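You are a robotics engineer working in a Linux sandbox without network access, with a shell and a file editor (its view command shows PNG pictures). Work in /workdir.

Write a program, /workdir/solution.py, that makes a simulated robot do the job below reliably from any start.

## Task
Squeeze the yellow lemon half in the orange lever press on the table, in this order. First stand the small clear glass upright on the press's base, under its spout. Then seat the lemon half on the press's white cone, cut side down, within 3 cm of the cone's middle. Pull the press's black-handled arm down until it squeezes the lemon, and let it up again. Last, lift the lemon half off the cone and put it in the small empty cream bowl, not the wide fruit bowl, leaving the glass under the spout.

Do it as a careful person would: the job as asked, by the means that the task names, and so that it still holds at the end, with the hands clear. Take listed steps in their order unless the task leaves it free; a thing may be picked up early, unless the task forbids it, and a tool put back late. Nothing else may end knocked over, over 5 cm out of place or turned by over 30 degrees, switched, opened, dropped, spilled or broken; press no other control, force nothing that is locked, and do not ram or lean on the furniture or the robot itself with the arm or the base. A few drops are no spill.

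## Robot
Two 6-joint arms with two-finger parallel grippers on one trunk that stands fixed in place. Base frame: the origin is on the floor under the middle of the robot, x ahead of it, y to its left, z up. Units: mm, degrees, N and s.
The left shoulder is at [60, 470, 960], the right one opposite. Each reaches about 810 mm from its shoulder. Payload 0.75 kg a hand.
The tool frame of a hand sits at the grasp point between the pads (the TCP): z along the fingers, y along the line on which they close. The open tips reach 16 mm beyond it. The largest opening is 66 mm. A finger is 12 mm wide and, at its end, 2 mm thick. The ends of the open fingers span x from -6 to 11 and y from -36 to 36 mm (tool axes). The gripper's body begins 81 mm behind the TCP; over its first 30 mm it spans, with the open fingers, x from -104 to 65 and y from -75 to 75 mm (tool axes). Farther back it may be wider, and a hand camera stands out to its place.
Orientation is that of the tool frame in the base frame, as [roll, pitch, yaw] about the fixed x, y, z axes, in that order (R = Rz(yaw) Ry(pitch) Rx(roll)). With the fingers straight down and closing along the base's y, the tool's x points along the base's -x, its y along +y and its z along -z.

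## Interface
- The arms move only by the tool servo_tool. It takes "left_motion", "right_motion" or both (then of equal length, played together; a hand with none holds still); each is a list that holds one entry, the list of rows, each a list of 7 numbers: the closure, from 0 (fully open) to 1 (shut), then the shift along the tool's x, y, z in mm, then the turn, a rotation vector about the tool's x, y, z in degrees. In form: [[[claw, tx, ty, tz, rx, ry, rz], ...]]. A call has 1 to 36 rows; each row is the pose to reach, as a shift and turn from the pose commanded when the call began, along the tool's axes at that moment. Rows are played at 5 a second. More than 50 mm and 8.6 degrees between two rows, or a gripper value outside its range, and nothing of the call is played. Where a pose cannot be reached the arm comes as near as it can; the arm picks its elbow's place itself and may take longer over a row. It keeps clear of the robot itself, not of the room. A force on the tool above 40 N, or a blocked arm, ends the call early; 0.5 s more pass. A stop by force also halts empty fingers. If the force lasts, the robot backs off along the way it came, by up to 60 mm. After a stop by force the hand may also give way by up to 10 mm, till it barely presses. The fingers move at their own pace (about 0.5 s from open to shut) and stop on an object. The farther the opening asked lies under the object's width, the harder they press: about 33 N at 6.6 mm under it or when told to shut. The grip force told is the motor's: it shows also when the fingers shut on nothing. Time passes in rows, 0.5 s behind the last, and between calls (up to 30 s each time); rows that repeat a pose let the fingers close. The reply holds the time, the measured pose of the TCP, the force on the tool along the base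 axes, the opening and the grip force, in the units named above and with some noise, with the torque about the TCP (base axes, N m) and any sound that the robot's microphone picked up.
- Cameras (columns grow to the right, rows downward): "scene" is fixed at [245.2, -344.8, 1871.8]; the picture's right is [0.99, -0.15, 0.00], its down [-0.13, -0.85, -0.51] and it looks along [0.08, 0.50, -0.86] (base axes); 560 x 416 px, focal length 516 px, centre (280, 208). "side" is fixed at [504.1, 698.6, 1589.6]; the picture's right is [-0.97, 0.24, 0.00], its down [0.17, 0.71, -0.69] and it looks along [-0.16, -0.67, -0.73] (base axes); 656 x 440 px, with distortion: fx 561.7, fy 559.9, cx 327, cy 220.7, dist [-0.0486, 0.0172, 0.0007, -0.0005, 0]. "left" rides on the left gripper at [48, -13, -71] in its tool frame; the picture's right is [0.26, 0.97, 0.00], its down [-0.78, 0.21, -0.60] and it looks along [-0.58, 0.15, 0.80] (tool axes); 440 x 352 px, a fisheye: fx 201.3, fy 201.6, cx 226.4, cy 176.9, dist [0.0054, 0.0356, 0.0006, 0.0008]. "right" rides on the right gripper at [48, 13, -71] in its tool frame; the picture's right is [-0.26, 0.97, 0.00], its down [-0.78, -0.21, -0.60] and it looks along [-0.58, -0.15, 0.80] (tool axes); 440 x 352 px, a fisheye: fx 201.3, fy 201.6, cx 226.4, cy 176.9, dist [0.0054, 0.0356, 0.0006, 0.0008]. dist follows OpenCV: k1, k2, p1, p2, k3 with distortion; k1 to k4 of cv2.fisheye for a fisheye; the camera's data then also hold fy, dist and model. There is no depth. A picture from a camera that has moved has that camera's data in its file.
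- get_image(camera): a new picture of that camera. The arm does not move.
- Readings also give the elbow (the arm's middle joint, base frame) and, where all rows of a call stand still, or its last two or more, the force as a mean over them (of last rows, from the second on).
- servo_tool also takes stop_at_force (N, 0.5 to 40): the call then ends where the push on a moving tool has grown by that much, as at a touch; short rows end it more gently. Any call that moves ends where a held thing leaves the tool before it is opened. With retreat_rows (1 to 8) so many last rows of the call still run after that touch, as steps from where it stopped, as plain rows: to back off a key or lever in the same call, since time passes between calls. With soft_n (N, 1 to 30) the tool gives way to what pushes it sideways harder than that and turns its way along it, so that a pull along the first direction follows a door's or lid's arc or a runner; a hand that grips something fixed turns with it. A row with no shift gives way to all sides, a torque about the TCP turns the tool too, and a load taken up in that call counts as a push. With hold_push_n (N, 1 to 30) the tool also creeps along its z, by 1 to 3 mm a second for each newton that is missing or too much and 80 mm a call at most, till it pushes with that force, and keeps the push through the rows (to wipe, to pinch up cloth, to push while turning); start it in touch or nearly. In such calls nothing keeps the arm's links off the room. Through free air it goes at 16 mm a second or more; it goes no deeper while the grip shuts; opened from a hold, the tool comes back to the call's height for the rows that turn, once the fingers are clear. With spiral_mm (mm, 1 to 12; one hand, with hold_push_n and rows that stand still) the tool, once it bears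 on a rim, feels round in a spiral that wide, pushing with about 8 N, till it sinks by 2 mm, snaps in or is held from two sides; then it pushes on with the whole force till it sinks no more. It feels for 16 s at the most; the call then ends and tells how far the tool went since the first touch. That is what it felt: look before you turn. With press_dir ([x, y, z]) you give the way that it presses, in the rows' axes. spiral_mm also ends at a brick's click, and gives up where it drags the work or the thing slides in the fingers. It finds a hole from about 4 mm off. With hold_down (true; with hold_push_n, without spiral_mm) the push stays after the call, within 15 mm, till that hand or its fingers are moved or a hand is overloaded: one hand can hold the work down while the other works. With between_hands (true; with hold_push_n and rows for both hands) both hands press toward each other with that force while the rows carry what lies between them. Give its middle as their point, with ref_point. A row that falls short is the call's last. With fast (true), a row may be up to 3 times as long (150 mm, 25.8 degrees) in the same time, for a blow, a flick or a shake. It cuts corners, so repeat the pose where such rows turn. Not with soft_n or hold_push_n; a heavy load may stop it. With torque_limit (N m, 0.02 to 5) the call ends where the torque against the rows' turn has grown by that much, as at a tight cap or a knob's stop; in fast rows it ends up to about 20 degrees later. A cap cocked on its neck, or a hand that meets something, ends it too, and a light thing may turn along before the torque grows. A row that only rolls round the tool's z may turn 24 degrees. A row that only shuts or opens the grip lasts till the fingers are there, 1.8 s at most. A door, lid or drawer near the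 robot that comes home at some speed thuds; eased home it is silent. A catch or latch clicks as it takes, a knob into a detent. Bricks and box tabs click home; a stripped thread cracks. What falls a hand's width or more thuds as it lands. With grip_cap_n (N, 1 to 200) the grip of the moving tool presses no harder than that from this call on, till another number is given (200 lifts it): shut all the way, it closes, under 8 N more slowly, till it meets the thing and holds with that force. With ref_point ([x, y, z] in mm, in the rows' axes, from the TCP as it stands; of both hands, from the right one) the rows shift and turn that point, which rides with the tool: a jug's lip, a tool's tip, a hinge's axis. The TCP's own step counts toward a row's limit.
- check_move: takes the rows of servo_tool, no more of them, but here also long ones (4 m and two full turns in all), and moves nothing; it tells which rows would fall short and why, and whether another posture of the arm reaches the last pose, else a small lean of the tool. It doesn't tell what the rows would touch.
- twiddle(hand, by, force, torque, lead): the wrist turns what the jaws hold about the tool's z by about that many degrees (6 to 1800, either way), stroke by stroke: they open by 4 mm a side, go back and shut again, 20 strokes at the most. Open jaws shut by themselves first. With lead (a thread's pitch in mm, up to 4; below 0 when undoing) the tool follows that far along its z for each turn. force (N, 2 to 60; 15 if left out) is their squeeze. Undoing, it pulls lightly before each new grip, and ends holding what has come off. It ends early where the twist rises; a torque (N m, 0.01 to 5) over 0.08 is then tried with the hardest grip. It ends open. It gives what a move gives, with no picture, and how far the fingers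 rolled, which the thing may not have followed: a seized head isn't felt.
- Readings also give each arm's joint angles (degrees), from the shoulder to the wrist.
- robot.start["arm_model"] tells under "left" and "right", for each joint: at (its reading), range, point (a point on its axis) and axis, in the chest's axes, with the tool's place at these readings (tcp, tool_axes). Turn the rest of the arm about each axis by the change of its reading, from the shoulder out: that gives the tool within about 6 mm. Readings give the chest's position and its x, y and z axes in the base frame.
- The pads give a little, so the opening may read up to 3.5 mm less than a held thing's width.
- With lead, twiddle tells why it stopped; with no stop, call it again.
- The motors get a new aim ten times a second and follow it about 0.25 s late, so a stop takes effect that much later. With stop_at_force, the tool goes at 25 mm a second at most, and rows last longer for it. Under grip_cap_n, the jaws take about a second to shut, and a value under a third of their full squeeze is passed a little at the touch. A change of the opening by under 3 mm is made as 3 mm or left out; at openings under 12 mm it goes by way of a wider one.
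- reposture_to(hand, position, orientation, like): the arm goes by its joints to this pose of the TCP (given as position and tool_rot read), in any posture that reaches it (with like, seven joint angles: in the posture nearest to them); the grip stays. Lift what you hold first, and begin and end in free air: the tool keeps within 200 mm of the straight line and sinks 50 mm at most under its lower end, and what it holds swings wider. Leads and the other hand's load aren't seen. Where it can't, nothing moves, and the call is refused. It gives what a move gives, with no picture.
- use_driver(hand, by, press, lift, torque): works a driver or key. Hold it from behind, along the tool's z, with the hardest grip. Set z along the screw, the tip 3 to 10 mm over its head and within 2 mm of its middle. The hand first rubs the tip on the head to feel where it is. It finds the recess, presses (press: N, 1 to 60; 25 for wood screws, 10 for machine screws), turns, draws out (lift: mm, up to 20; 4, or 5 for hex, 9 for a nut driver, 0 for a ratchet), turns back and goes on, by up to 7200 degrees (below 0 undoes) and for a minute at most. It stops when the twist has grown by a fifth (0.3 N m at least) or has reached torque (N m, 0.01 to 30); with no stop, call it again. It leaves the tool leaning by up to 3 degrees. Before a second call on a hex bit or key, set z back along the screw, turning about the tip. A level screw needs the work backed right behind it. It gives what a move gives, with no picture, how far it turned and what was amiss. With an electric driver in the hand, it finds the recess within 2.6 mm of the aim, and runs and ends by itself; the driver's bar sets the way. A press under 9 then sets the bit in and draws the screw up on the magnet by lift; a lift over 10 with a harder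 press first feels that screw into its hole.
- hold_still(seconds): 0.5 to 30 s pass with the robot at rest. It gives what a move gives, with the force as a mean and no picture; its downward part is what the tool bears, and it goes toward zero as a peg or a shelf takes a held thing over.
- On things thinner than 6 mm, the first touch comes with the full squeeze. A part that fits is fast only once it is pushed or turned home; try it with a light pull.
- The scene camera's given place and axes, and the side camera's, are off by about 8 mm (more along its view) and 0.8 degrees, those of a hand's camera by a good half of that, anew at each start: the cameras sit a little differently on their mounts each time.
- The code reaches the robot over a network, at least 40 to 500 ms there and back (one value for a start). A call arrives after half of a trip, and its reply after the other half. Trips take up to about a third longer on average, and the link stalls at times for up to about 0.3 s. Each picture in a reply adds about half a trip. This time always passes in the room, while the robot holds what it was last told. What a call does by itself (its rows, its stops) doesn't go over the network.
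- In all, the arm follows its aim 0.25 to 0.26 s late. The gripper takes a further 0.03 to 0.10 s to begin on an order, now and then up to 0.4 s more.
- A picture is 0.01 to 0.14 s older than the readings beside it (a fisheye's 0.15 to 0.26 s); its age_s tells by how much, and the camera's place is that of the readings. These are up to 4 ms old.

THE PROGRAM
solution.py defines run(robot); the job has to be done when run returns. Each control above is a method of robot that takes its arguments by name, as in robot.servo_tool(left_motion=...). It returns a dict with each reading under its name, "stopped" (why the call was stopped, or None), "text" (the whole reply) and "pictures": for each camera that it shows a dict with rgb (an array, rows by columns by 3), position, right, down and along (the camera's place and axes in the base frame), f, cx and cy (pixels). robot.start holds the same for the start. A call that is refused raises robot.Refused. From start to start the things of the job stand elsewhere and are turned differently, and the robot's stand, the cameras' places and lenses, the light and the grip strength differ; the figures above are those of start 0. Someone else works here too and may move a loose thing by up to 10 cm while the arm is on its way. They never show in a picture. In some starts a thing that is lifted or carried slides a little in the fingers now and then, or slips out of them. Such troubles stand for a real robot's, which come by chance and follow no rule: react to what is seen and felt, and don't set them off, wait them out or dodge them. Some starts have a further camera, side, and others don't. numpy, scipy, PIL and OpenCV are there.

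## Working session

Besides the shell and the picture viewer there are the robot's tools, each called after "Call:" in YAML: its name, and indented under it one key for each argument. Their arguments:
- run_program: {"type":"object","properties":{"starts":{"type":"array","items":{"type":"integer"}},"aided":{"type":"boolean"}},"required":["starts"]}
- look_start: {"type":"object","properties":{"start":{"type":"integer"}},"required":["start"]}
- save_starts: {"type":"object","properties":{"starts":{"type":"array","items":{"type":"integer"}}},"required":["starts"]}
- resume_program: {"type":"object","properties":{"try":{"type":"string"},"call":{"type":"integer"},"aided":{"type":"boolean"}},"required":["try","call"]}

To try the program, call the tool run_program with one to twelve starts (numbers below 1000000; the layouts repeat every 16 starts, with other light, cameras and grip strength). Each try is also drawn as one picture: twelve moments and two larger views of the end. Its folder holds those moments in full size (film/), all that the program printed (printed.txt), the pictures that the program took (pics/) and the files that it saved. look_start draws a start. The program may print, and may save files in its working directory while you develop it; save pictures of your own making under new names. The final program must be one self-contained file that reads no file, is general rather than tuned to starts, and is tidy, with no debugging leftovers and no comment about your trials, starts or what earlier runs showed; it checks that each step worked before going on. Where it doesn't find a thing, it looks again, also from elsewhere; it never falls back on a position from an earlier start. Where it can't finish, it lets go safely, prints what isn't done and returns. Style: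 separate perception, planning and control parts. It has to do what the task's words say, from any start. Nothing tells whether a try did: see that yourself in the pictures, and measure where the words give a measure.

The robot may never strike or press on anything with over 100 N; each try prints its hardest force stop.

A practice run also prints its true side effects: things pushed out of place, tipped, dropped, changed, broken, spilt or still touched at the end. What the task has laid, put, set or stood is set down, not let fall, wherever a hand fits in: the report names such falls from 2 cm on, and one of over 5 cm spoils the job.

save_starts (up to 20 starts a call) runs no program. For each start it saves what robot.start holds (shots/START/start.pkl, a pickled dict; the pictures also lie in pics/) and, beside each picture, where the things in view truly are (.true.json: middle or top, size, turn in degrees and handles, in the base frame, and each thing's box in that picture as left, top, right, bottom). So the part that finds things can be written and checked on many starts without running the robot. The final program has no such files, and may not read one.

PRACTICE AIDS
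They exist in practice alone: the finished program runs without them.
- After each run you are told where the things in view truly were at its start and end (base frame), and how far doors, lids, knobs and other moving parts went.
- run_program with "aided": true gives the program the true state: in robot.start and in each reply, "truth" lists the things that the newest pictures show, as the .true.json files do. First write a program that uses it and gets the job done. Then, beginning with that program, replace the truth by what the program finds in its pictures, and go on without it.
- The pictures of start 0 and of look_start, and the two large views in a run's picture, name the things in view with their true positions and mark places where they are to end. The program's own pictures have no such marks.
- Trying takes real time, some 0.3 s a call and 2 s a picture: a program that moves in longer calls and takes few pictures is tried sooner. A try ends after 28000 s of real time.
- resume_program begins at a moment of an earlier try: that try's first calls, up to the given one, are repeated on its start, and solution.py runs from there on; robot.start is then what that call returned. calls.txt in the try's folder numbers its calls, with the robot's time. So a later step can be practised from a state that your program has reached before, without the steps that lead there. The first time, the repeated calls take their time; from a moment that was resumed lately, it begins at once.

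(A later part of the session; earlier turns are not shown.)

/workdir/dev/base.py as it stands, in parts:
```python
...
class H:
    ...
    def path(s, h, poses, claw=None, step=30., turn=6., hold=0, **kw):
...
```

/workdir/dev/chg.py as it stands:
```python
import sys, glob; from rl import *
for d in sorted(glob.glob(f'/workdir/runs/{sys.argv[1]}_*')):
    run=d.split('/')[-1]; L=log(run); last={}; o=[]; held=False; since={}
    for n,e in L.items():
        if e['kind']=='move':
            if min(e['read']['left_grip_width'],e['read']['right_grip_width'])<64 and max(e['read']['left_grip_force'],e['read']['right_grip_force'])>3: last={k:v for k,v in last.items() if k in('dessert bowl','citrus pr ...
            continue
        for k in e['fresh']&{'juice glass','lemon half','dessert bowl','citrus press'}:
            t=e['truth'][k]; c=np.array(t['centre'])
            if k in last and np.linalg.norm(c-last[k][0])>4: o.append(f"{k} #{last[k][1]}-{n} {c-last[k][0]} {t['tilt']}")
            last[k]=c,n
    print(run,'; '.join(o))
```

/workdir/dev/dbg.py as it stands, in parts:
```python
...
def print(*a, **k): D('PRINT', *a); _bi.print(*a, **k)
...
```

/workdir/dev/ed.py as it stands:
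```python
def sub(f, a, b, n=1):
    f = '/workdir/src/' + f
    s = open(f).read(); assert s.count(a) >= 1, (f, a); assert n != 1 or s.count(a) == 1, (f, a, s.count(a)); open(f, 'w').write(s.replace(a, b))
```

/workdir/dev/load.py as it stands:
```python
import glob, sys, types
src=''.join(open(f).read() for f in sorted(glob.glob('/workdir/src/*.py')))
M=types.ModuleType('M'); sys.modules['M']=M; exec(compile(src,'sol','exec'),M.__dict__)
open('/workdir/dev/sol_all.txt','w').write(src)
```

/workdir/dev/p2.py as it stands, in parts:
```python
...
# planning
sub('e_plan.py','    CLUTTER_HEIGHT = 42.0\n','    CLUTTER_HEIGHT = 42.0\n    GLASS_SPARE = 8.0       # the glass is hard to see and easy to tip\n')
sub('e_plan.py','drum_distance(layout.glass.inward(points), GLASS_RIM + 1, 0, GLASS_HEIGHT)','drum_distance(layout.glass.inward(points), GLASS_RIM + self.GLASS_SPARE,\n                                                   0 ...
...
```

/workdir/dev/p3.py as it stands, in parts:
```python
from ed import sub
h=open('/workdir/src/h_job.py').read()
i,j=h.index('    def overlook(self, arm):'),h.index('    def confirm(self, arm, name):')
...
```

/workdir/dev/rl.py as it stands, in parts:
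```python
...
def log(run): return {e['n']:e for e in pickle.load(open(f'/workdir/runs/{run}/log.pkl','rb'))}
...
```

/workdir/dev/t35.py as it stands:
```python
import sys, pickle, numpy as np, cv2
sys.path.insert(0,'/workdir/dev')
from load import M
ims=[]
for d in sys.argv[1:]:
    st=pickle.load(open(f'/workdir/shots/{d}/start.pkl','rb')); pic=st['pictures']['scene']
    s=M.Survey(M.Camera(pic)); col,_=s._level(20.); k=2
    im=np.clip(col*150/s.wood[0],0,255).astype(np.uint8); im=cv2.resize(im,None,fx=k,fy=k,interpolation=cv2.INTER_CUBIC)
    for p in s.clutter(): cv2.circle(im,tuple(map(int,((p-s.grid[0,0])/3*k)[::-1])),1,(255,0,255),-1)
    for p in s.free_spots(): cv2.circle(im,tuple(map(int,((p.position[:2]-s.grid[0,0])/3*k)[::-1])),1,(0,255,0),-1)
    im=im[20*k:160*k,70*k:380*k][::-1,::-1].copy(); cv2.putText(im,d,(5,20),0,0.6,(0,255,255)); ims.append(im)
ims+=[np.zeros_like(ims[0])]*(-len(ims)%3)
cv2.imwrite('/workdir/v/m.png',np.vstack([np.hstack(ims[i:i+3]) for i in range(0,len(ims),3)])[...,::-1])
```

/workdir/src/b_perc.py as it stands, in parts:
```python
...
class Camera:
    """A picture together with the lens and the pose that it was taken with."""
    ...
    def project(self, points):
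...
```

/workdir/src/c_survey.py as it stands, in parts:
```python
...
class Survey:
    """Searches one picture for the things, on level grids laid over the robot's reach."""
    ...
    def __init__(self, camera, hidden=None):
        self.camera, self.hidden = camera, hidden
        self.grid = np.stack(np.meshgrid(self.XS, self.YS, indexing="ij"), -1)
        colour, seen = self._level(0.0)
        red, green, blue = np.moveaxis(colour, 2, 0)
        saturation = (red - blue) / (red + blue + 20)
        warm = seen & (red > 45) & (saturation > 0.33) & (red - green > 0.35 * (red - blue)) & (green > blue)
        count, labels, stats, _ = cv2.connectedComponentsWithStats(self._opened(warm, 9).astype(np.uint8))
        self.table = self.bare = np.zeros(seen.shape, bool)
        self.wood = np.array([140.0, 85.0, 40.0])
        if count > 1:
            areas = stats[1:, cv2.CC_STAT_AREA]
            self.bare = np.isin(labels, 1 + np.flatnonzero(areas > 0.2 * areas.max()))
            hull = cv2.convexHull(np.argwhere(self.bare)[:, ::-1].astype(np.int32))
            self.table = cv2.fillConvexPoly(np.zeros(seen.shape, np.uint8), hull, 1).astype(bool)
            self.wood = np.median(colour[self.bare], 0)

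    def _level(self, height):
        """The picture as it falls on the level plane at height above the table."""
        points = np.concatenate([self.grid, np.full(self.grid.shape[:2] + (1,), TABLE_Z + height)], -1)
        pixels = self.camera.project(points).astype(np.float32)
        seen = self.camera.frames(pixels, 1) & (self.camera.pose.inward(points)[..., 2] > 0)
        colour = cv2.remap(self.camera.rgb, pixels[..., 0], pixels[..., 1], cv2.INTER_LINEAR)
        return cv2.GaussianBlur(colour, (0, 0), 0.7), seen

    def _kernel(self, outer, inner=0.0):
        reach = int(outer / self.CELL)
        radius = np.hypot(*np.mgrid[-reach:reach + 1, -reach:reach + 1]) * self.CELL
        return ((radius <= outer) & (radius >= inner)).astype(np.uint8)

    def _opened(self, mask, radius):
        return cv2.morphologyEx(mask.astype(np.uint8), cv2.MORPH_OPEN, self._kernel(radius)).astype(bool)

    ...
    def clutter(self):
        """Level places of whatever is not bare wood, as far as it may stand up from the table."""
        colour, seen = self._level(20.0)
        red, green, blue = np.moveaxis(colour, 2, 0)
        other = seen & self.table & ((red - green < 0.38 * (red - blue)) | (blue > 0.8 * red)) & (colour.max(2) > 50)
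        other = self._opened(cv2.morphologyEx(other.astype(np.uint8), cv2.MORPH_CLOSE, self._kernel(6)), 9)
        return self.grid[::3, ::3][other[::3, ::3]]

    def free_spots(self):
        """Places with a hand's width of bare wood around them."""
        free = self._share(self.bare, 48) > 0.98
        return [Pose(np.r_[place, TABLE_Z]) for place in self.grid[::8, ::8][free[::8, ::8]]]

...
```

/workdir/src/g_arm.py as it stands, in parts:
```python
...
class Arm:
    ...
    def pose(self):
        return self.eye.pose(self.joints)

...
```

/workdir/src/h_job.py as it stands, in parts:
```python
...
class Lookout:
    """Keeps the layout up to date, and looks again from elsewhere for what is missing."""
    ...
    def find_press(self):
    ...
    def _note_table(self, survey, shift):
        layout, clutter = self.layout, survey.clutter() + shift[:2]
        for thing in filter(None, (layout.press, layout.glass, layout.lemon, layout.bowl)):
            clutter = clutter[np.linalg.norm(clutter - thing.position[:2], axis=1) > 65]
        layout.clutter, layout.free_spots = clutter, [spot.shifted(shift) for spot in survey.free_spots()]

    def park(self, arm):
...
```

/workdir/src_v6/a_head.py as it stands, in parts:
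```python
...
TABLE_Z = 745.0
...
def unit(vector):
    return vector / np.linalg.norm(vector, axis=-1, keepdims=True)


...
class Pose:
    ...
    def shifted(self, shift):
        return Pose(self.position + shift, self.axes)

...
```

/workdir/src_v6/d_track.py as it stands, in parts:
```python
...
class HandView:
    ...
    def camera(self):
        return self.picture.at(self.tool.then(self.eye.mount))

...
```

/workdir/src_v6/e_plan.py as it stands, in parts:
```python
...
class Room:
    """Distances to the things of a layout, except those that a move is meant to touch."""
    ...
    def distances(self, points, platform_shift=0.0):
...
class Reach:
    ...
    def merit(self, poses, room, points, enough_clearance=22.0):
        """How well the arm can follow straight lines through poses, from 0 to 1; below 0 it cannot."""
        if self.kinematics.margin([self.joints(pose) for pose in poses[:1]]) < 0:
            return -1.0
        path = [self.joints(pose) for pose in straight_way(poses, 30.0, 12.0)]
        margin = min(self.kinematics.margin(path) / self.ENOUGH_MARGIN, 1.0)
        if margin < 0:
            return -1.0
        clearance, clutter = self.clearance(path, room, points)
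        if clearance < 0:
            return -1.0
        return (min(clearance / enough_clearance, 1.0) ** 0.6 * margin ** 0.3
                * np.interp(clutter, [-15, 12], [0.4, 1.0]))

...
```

View /workdir/v/m.png

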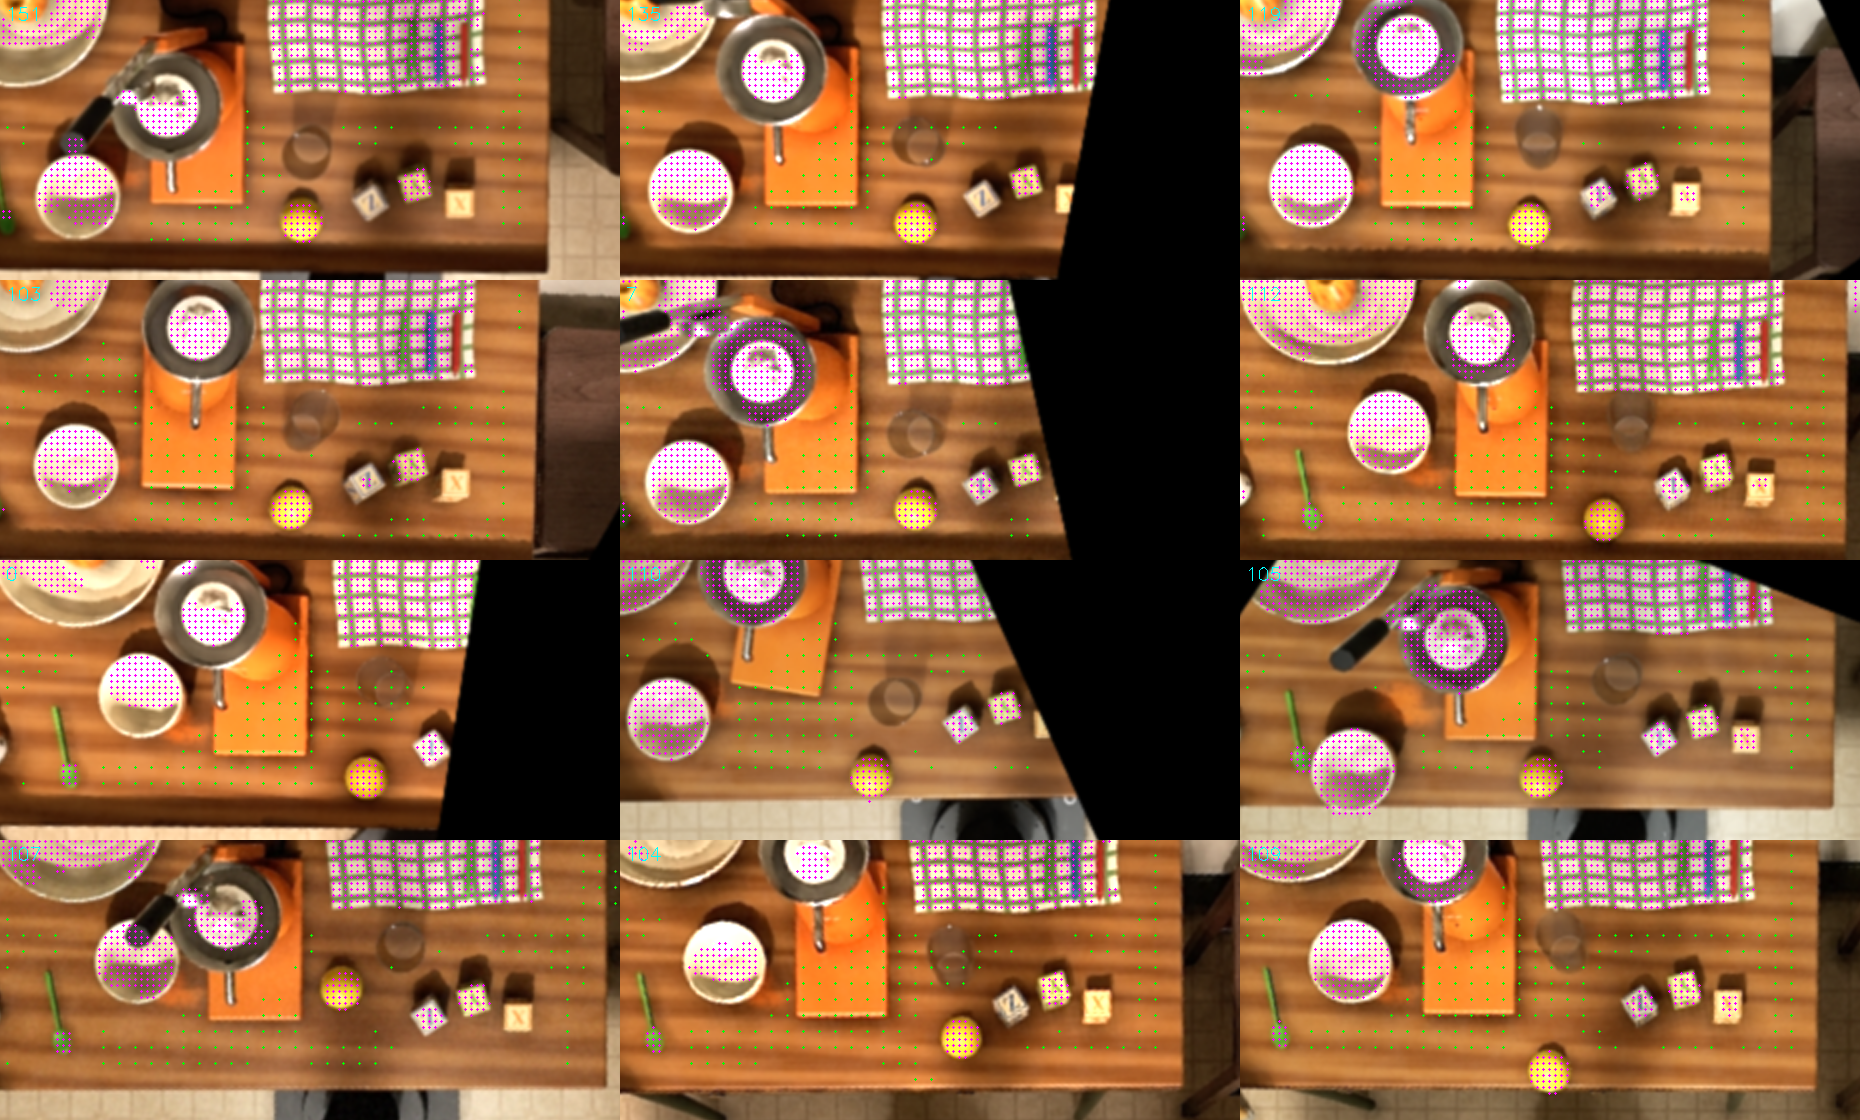

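```bash
cd /workdir/dev; cat > /tmp/e5.py <<'EOF'
from ed import sub
sub('c_survey.py', """        other = seen & self.table & ((red - green < 0.38 * (red - blue)) | (blue > 0.8 * red)) & (colour.max(2) > 50)
        other = self._opened(cv2.morphologyEx(other.astype(np.uint8), cv2.MORPH_CLOSE, self._kernel(6)), 9)
""", """        weights = cv2.GaussianBlur(self.bare.astype(np.float32), (0, 0), 15) + 0.02
        wood = (cv2.GaussianBlur(colour * self.bare[..., None], (0, 0), 15) + 0.02 * self.wood) / weights[..., None]
        paler = blue > wood[..., 2] + 0.17 * self.wood[0]
        cooler = (red - green < 0.38 * (red - blue)) & (colour.max(2) > 50)
        other = (seen & self.table & (paler | cooler)).astype(np.uint8)
        other = self._opened(cv2.morphologyEx(other, cv2.MORPH_CLOSE, self._kernel(9)), 9)
""")
sub('e_plan.py', "np.interp(clutter, [-15, 12], [0.4, 1.0])", "np.interp(clutter, [-12, 12], [0.25, 1.0])")
EOF
PYTHONPATH=. python3 /tmp/e5.py; cd ..; python3 dev/t35.py 151 135 119 103 7 112 0 110 105 107 104 109 120 121 122 123 124 125
```

```text
(no output)
```

View /workdir/v/m.png

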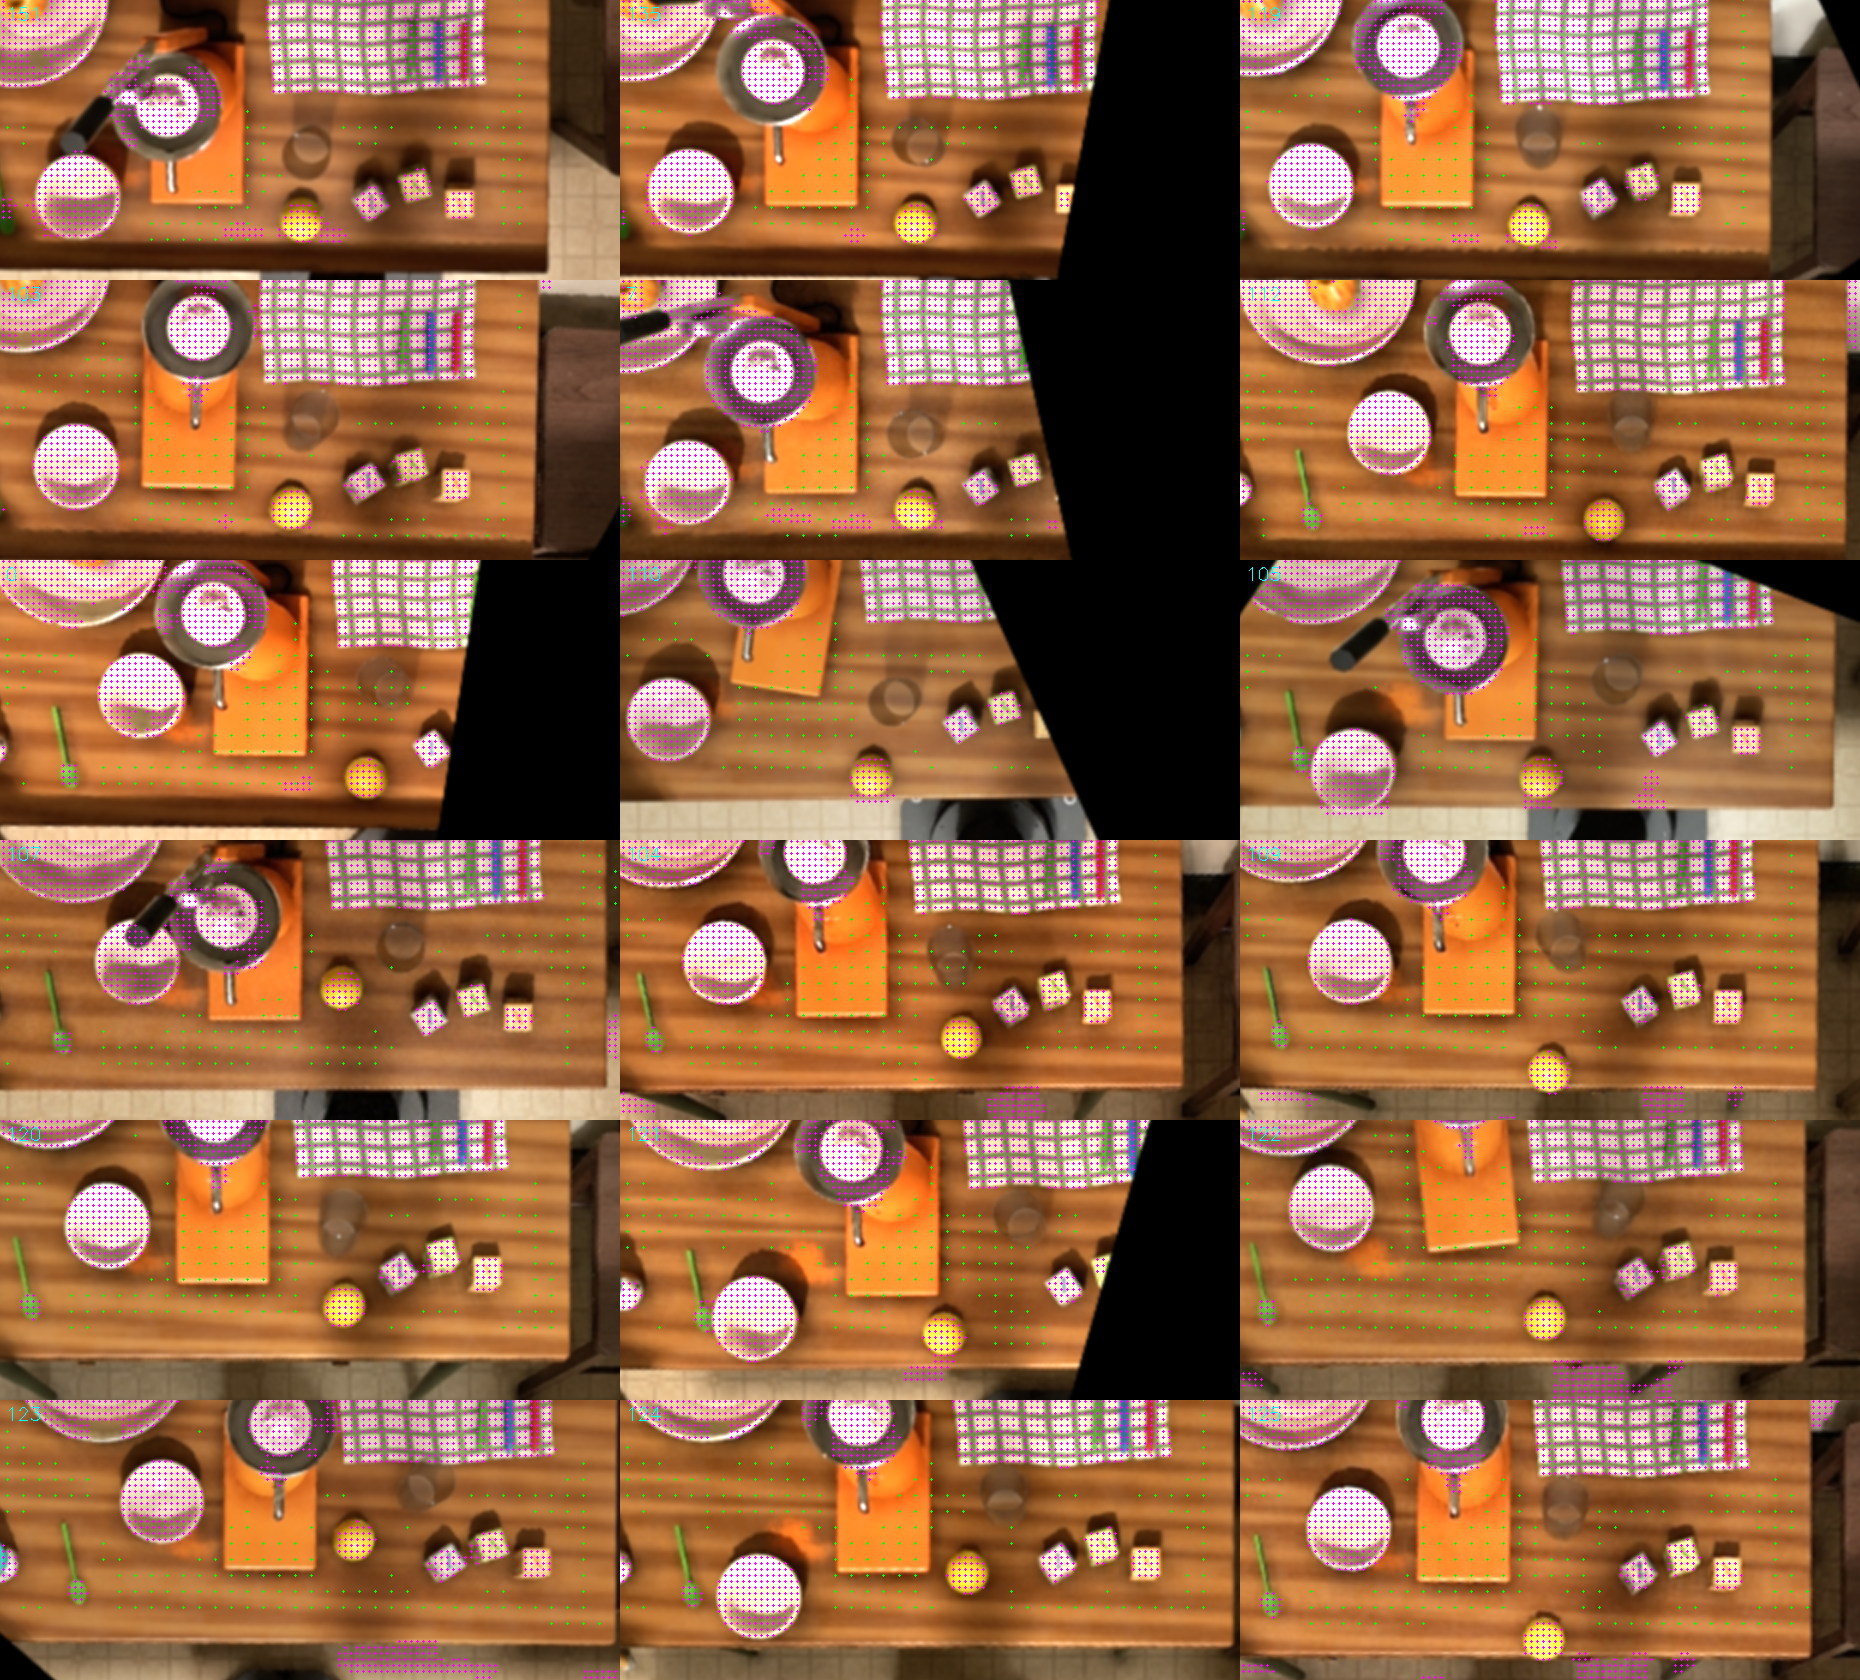

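```bash
cd /workdir/dev; cat > /tmp/e6.py <<'EOF'
from ed import sub
sub('c_survey.py', "paler = blue > wood[..., 2] + 0.17 * self.wood[0]", "paler = blue > wood[..., 2] + 0.28 * self.wood[0]")
sub('c_survey.py', """            hull = cv2.convexHull(np.argwhere(self.bare)[:, ::-1].astype(np.int32))
            self.table = cv2.fillConvexPoly(np.zeros(seen.shape, np.uint8), hull, 1).astype(bool)
            self.wood = np.median(colour[self.bare], 0)
""", """            self.wood = np.median(colour[self.bare], 0)
            top = self._opened(self.bare & (saturation > 0.75 * np.median(saturation[self.bare])), 15)
            hull = cv2.convexHull(np.argwhere(top if top.any() else self.bare)[:, ::-1].astype(np.int32))
            self.table = cv2.fillConvexPoly(np.zeros(seen.shape, np.uint8), hull, 1).astype(bool)
""")
sub('c_survey.py', """        return self.grid[::3, ::3][other[::3, ::3]]
""", """        places = self.grid[::3, ::3][other[::3, ::3]]
        return np.c_[places, np.full(len(places), TABLE_Z + 20)]
""")
sub('c_survey.py', '''        """Level places of whatever is not bare wood, as far as it may stand up from the table."""''',
 '''        """Places a little above the table where something paler or cooler than its wood shows."""''')
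sub('h_job.py', """        layout, clutter = self.layout, survey.clutter() + shift[:2]
        for thing in filter(None, (layout.press, layout.glass, layout.lemon, layout.bowl)):
            clutter = clutter[np.linalg.norm(clutter - thing.position[:2], axis=1) > 65]
        layout.clutter, layout.free_spots = clutter, [spot.shifted(shift) for spot in survey.free_spots()]
""", """        clutter = survey.clutter() + shift
        sight = clutter[:, None] + np.arange(0, 560, 14.0)[:, None] * unit(survey.camera.pose.position - clutter)[:, None]
        unknown = Room(self.layout, ("table", "platform")).distances(sight).min(1) > 14
        self.layout.clutter = clutter[unknown, :2]
        self.layout.free_spots = [spot.shifted(shift) for spot in survey.free_spots()]
""")
EOF
PYTHONPATH=. python3 /tmp/e6.py; cd ..; cat > dev/t35.py <<'EOF'
import sys, pickle, numpy as np, cv2
sys.path.insert(0,'/workdir/dev')
from load import M
ims=[]
for d in sys.argv[1:]:
    st=pickle.load(open(f'/workdir/shots/{d}/start.pkl','rb')); pic=st['pictures']['scene']
    class R:
        start=st
        def get_image(s,camera): return st
    lo=M.Lookout(R(),[]); lo.find_press(); 
    s=M.Survey(M.Camera(pic)); col,_=s._level(20.); k=1.2
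    im=np.clip(col*150/s.wood[0],0,255).astype(np.uint8); im[~s.table]//=2; im=cv2.resize(im,None,fx=k,fy=k,interpolation=cv2.INTER_CUBIC)
    for p in lo.layout.clutter: cv2.circle(im,tuple(map(int,((p-s.grid[0,0])/3*k)[::-1])),1,(255,0,255),-1)
    im=im[int(15*k):int(165*k),int(70*k):int(450*k)][::-1,::-1].copy(); cv2.putText(im,d,(5,20),0,0.6,(0,255,255)); ims.append(im)
ims+=[np.zeros_like(ims[0])]*(-len(ims)%4)
cv2.imwrite('/workdir/v/m.png',np.vstack([np.hstack(ims[i:i+4]) for i in range(0,len(ims),4)])[...,::-1])
EOF
python3 dev/t35.py 151 135 119 103 7 112 0 110 105 107 104 109 120 121 122 123 124 125 126 127 128 129 130 131 132 133 134 136
```

```text
(no output)
```

View /workdir/v/m.png

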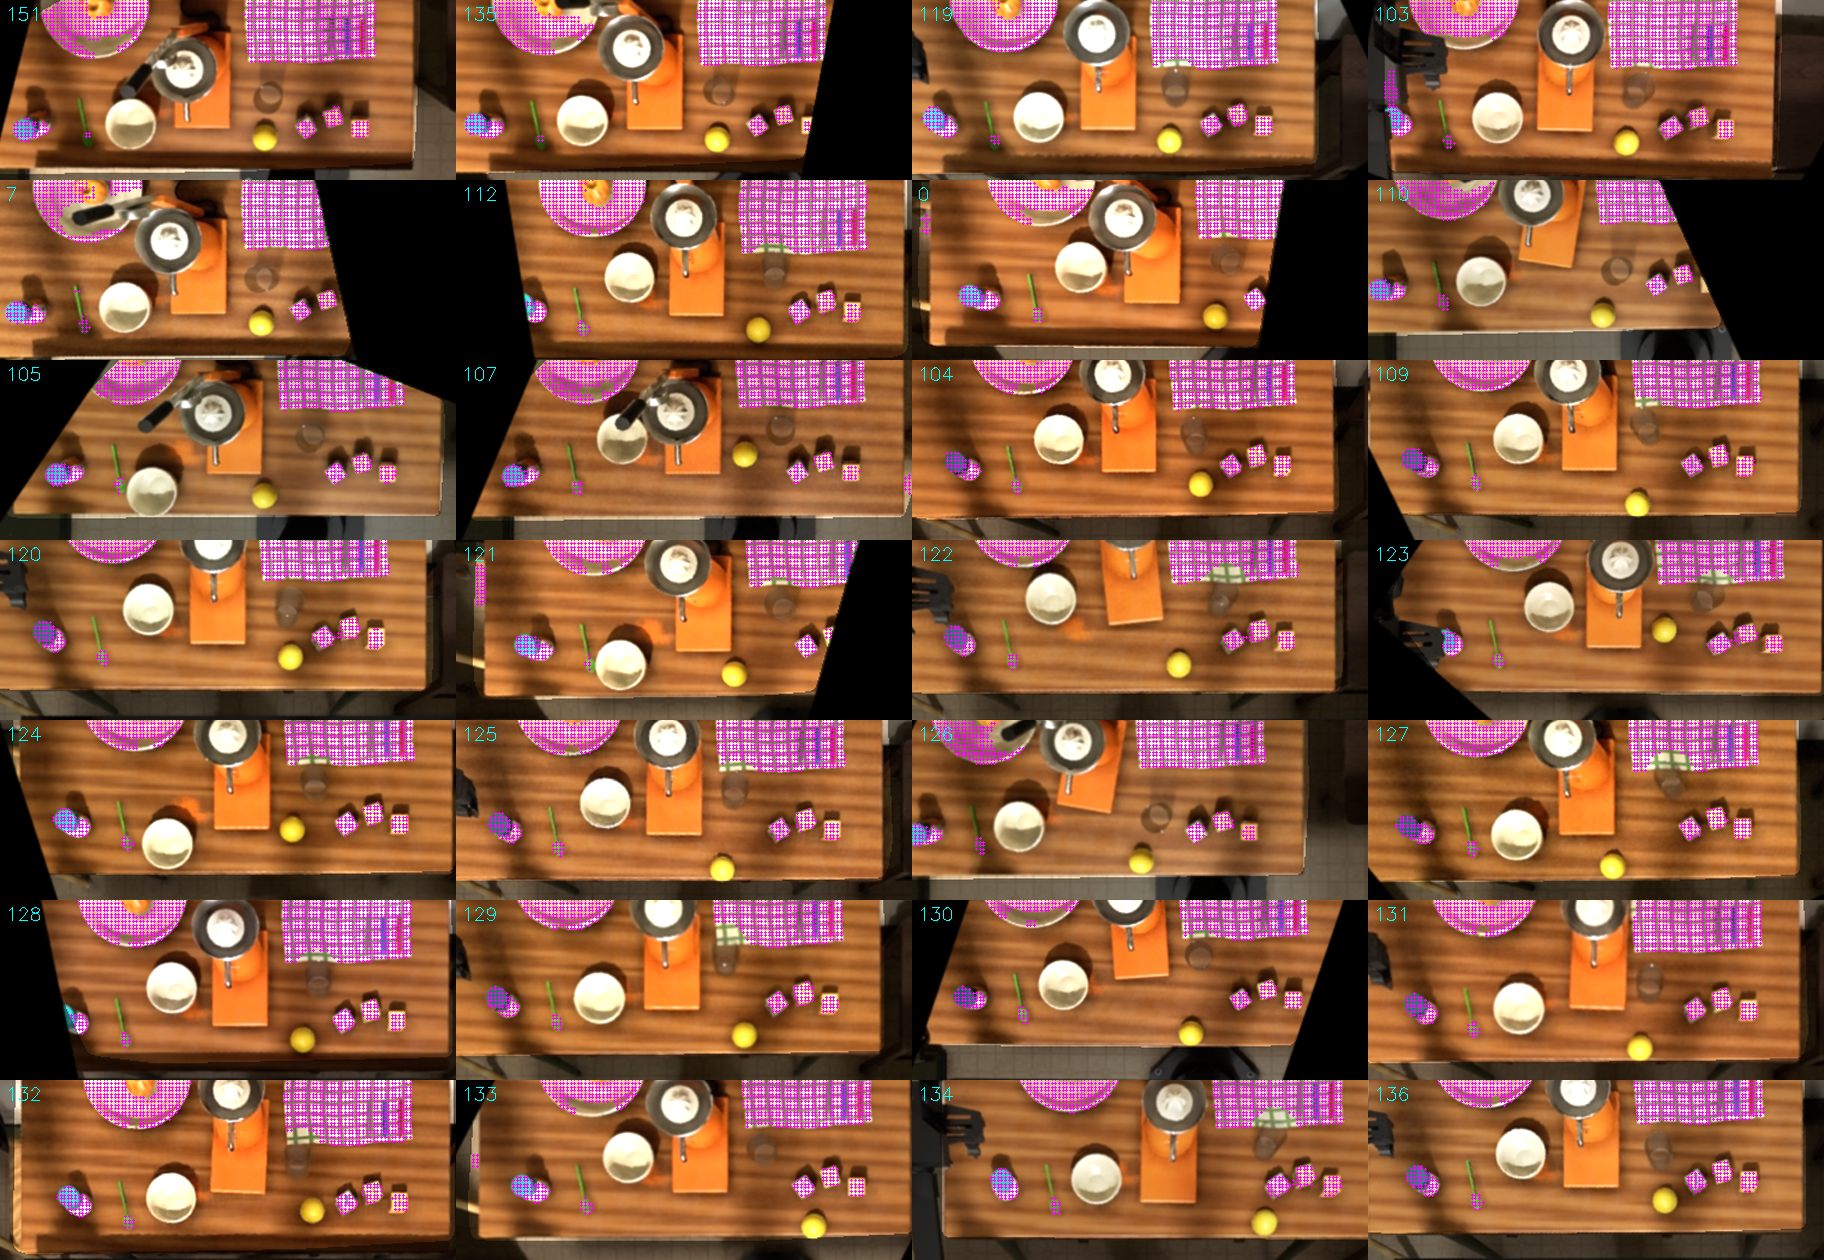

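```bash
cd /workdir; for s in 33 34; do echo == $s; grep -B7 -A16 "STOP.*left the tool" runs/019_start$s/dbg.txt | grep -v "view press" | cut -c1-210; done; echo == 32; grep -B16 -A12 "PRINT" runs/019_start32/dbg.txt | grep -v "view press" | cut -c1-190; python3 dev/chg.py 019
```

```text
== 33
     locate lemon 54/54 shift=[ 1.6 -0.4 -1.3] -> [316.  -42.2 745. ] | true [307.0, -32.0, 763.0] tilt 0 err [-0.8 -0.8  0. ]
  #31 t=86.3 l take_lemon.move r7 p=[305.2, -29.8, 760.7] F=[-6.5, 10.7, 8.1] w=65.9 gf=0.0  
  #32 t=88.7 l take_lemon.grip r6 p=[305.4, -30.8, 760.8] F=[-5.8, 10.2, 9.5] w=57.4 gf=17.1  
  #33 t=90.8 l take_lemon.move r6 p=[305.3, -31.8, 792.9] F=[8.0, -12.0, -11.8] w=55.9 gf=18.3  
     lemon_pose x1 32/48 held [ 9.2  0.6 18.1] lean f/l [-0.6  2.6] vs cone f/l/u [ 170.4 -242.9 -156.6] | true [310.0, -35.0, 795.0] tilt 2 err [-0.4 -1.7 -0.6]
PLAN plan_lemon_seat 0.94 tilt 47 y -2 az -10
  #35 t=97.0 l seat_lemon.travel r30 p=[362.1, 67.2, 924.1] F=[-1.1, 1.2, -0.3] w=9.7 gf=0.1 STOP stopped in row 16 (left hand): the held thing left the tool; the commanded pose is now the measured one EXTRA he
PRINT seat_lemon: the left arm was stopped: stopped in row 16 (left hand): the held thing left the tool; the commanded pose is now the measured one
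  #36 t=99.1 l _recover.grip r6 p=[362.0, 67.1, 924.2] F=[-3.3, 5.1, -1.4] w=0.0 gf=23.7  
  #37 t=101.1 l _recover.open_to r3 p=[362.0, 66.6, 924.3] F=[-0.8, 1.3, -0.1] w=65.9 gf=0.1  
STEP find_again lemon
  #38 t=104.3 l _views.travel r11 p=[347.1, 281.7, 1034.2] F=[11.5, -8.2, 3.0] w=65.9 gf=0.0  
     lemon_pose x1 0/55 None | true [329.0, 92.0, 763.0] tilt 0
     lemon_pose x24 0/55 None | true [329.0, 92.0, 763.0] tilt 0
  #40 t=110.8 l park.travel r13 p=[302.0, 471.8, 1154.5] F=[2.1, -1.3, -7.5] w=65.9 gf=0.0  
  #41 picture scene
END find_again None press [548.3 142.4 745. ] glass [429.  142.3 760.5] lemon [330.  79. 745.] bowl [391.3 311.4 745. ]
STEP seat_lemon
PLAN plan_lemon_pick 0.78 tilt 44 y 0 az 55
PLAN plan_lemon_pick 0.78 tilt 44 y 0 az 55
  #42 t=121.0 l _come_near.travel r27 p=[287.7, 37.3, 858.4] F=[-6.8, 24.7, 2.5] w=65.9 gf=0.1  
== 34
     locate lemon 51/55 shift=[-6.7  0.9  3.9] -> [290.2  13.4 745. ] | true [293.0, 13.0, 763.0] tilt 0 err [-6.  -0.4  0. ]
  #29 t=65.7 l _come_near.move r6 p=[312.7, 38.1, 802.8] F=[-10.4, 10.5, 6.2] w=66.0 gf=0.1  
     locate lemon 52/54 shift=[ 1.2 -0.1 -2. ] -> [291.5  13.3 745. ] | true [293.0, 13.0, 763.0] tilt 0 err [-4.8 -0.5  0. ]
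  #31 t=67.9 l take_lemon.move r7 p=[301.5, 19.0, 770.2] F=[-10.0, 13.8, 10.3] w=66.0 gf=0.0  
  #32 t=69.9 l take_lemon.grip r6 p=[302.1, 17.9, 770.3] F=[-9.3, 11.8, 7.2] w=58.2 gf=17.8  
  #33 t=72.7 l take_lemon.move r6 p=[298.3, 19.3, 801.3] F=[-3.4, 2.5, 9.3] w=21.0 gf=1.3 STOP stopped in row 6 (left hand): the held thing left the tool; the commanded pose is now the measured one EXTRA stoppe
PRINT seat_lemon: the left arm was stopped: stopped in row 6 (left hand): the held thing left the tool; the commanded pose is now the measured one
  #34 t=74.5 l _recover.grip r6 p=[297.9, 17.3, 803.3] F=[1.9, -2.7, 3.1] w=0.0 gf=6.0  
  #35 t=76.1 l _recover.open_to r3 p=[298.5, 18.2, 802.3] F=[-0.8, -0.1, 3.1] w=66.0 gf=0.1  
STEP find_again lemon
  #36 t=81.1 l _views.travel r22 p=[400.4, 276.2, 1035.2] F=[9.7, -6.1, 0.0] w=66.0 gf=0.1  
     lemon_pose x1 0/55 None | true [291.0, 14.0, 763.0] tilt 0
     lemon_pose x24 0/56 None | true [291.0, 14.0, 763.0] tilt 0
  #38 t=85.9 l park.travel r11 p=[300.1, 473.3, 1153.8] F=[1.1, 0.2, -9.8] w=66.0 gf=0.0  
  #39 picture scene
END find_again None press [604.2 156.  745. ] glass [481.6 144.9 760.5] lemon [285.1  19.  745. ] bowl [410.8 325.8 745. ]
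STEP seat_lemon
PLAN plan_lemon_pick 0.98 tilt 48 y 0 az -125
PLAN plan_lemon_pick 0.98 tilt 48 y 0 az -125
  #40 t=93.1 l _come_near.travel r23 p=[365.1, 159.6, 958.2] F=[1.8, 1.1, 4.9] w=66.0 gf=0.0  
  #41 t=94.9 l _come_near.travel r6 p=[320.3, 61.2, 861.2] F=[3.9, -1.0, 5.4] w=66.0 gf=0.0  
== 32
  #40 t=90.6 l lay_lemon.open_to r3 p=[374.4, -62.9, 764.6] F=[5.4, -11.0, -2.0] w=66.0 gf=0.0  
  #41 t=94.8 l lay_lemon.move r18 p=[271.8, -70.4, 891.2] F=[8.6, -21.7, -2.9] w=66.0 gf=0.1  
     locate lemon 54/54 shift=[-1.8  0.7  1.2] -> [364.2 -49.3 745. ] | true [370.0, -57.0, 763.0] tilt 0 err [1.7 1.4 0. ]
END _shift_lemon None press [484.  105.1 745. ] glass [368.1 105.8 760.5] lemon [364.2 -49.3 745. ] bowl [395.7 263.2 745. ]
END seat_lemon False press [484.  105.1 745. ] glass [368.1 105.8 760.5] lemon [364.2 -49.3 745. ] bowl [395.7 263.2 745. ]
STEP seat_lemon
PLAN plan_lemon_pick 0.95 tilt 48 y 0 az -5
PLAN plan_lemon_pick 0.95 tilt 48 y 0 az -5
  #43 t=100.0 l _come_near.travel r13 p=[311.6, -61.4, 850.9] F=[-0.1, 3.6, 4.6] w=66.0 gf=0.1  
     locate lemon 0/55 shift=[0. 0. 0.] -> None | true [288.0, -61.0, 763.0] tilt 0
  #45 t=102.3 l see.move r4 p=[286.9, -58.2, 895.0] F=[4.1, -21.1, -5.1] w=66.0 gf=0.1  
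     locate lemon 0/56 shift=[0. 0. 0.] -> None | true [288.0, -61.0, 763.0] tilt 0
  #47 t=104.6 l see.move r4 p=[314.0, -61.2, 852.6] F=[-4.1, 17.0, 4.3] w=66.0 gf=0.1  
PRINT seat_lemon: the lemon is not where it was
STEP find_again lemon
  #48 t=109.8 l _views.travel r23 p=[318.3, 248.0, 1035.4] F=[8.1, -9.4, 3.7] w=66.0 gf=0.0  
     lemon_pose x1 2/55 None | true [288.0, -61.0, 763.0] tilt 0
     lemon_pose x24 3/55 None | true [288.0, -61.0, 763.0] tilt 0
  #50 t=117.1 l park.travel r16 p=[299.2, 469.4, 1156.2] F=[2.6, -2.0, -7.5] w=66.0 gf=0.1  
  #51 picture scene
END find_again None press [484.  105.1 745. ] glass [368.1 105.8 760.5] lemon [279.1 -56.  745. ] bowl [395.7 263.2 745. ]
STEP seat_lemon
PLAN plan_lemon_pick 0.18 tilt 48 y 0 az -80
PLAN plan_lemon_pick 0.18 tilt 48 y 0 az -80
  #52 t=126.5 l _come_near.travel r29 p=[268.1, -12.0, 848.3] F=[2.1, -0.3, 4.1] w=66.0 gf=0.1  
019_start110 
019_start151 
019_start32 lemon half #42-44 [-82.  -4.   0.] 0
019_start33 
019_start34 
019_start35 
019_start36 lemon half #25-28 [-49.  15.   0.] 0
019_start37 
019_start38 
019_start40 
019_start41 
019_start43 
```

```bash
cd /workdir; cat > dev/t36.py <<'EOF'
import sys, pickle, numpy as np, cv2
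sys.path.insert(0,'/workdir/dev')
from load import M
L=pickle.load(open(f'/workdir/runs/013_start3/log.pkl','rb'))
c=[]
for e in L:
    if e['kind']=='pic' and e['cam'] in('left','right') and 'lemon half' in e['fresh'] and e['truth']['lemon half']['tilt']>100:
        t=e['truth']['lemon half']; cam=M.Camera(e['pic']); p=cam.project(np.array(t['centre'],float))
        c.append((np.linalg.norm(cam.pose.position-t['centre']),e['n'],p,e))
c.sort(key=lambda x:x[0]); print([(round(a),b,p.round()) for a,b,p,_ in c[:12]])
ims=[cv2.resize(e['pic']['rgb'],None,fx=1.4,fy=1.4,interpolation=cv2.INTER_CUBIC) for _,_,_,e in c[:1]+c[4:9:4]]
cv2.imwrite('/workdir/v/m.png',np.hstack(ims)[...,::-1])
EOF
python3 dev/t36.py; cat dev/res.py dev/rl.py; tail -n +95 runs/013_start3/calls.txt | head -30 | cut -c1-150
```

```text
[(166, 114, array([246.,  25.])), (176, 136, array([242.,  88.])), (178, 182, array([245.,  89.])), (178, 159, array([242.,  87.])), (391, 139, array([367.,  31.])), (391, 116, array([353.,  41.])), (392, 144, array([366.,  30.])), (392, 162, array([368.,  29.])), (393, 167, array([366.,  27.])), (394, 121, array([369.,  29.])), (399, 109, array([368.,  32.])), (443, 148, array([213., 133.]))]
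import pickle
def restore(robot, chain, s, side='left'):
    st = pickle.load(open(f'/workdir/shots/{s}/start.pkl', 'rb')); now = robot.start
    L = [e for run, call in chain for e in pickle.load(open(f'/workdir/runs/{run}/log.pkl', 'rb')) if e['n'] <= call]
    robot.start = st; arm = Arm(robot, side)
    for e in L:
        if e['kind'] == 'move':
            if side + '_motion' not in e['args']: continue
            row = e['args'][side + '_motion'][0][-1]; arm.aim = arm.aim.then(Pose(np.array(row[1:4]), turn(row[4:]))); arm.closure = row[0]
            q = arm.joints; arm._take(e['read']); arm.sense = np.where(abs(arm.joints - q) > 0.1, np.sign(arm.joints - q), arm.sense)
        elif 'state' in e and e['cam'] == side: S = e['state']
    arm.eye.bias = S['bias'].copy(); arm.eye.mount_shifts = S['shifts']; arm.eye.fixed_at = Pose(*S['fixed'])
    return arm, Layout(Pose(*S['press']))
import pickle, numpy as np, io, cv2, copy
from load import M
from geo import tile, press_truth
np.set_printoptions(precision=1,suppress=True,linewidth=200)
def log(run): return {e['n']:e for e in pickle.load(open(f'/workdir/runs/{run}/log.pkl','rb'))}
_st=pickle.load(open('/workdir/shots/0/start.pkl','rb'))
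KIN={h:M.Kinematics(_st['arm_model'][h],np.array(_st['chest position'])) for h in ('left','right')}
def eye_of(e):
    S=e['state']; eye=M.HandEye.__new__(M.HandEye); eye.kinematics=KIN[e['cam']]; eye.forget(); eye.given_mount=M.Pose(*S['given']); eye.mount_shifts=list(S['shifts'])
    if 'bias' in S:
        eye.nudge=S['bias'].copy(); eye.fixed_at=S['fixed'] and eye.kinematics.joints(M.Pose(*S['fixed']))
        if S['fixed']: eye.covariance=np.diag(np.r_[[2.]*3,[.4]*3,[.5]*6]**2)
    else: eye.nudge=S['nudge'].copy(); eye.offsets=S['offsets'].copy(); eye.covariance=S['cov'].copy(); eye.fixed_at=S['fixed']
    return eye
def view(e,eye=None):
    S=e['state']; return M.HandView(eye or eye_of(e),e['pic'],S['opening'],M.Pose(*S['press']),S.get('lemon') and M.Pose(*S['lemon']))
95 217.6 s get_image
96 222.7 s servo_tool
97 223.1 s get_image
98 231.4 s servo_tool
99 231.7 s get_image
100 232.4 s get_image
101 238.2 s servo_tool
102 238.6 s get_image
103 240.9 s get_image
104 246.2 s servo_tool
105 246.6 s get_image
106 251.1 s servo_tool
107 253.0 s servo_tool
108 256.4 s servo_tool
109 256.8 s get_image
110 263.3 s servo_tool
111 263.6 s get_image
112 277.6 s servo_tool
113 279.6 s servo_tool
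114 279.9 s get_image
115 286.7 s servo_tool
116 287.0 s get_image
117 294.0 s servo_tool
118 294.4 s get_image
119 296.2 s get_image
120 301.2 s servo_tool
121 301.7 s get_image
122 306.8 s servo_tool
123 307.1 s get_image
124 312.1 s servo_tool
```

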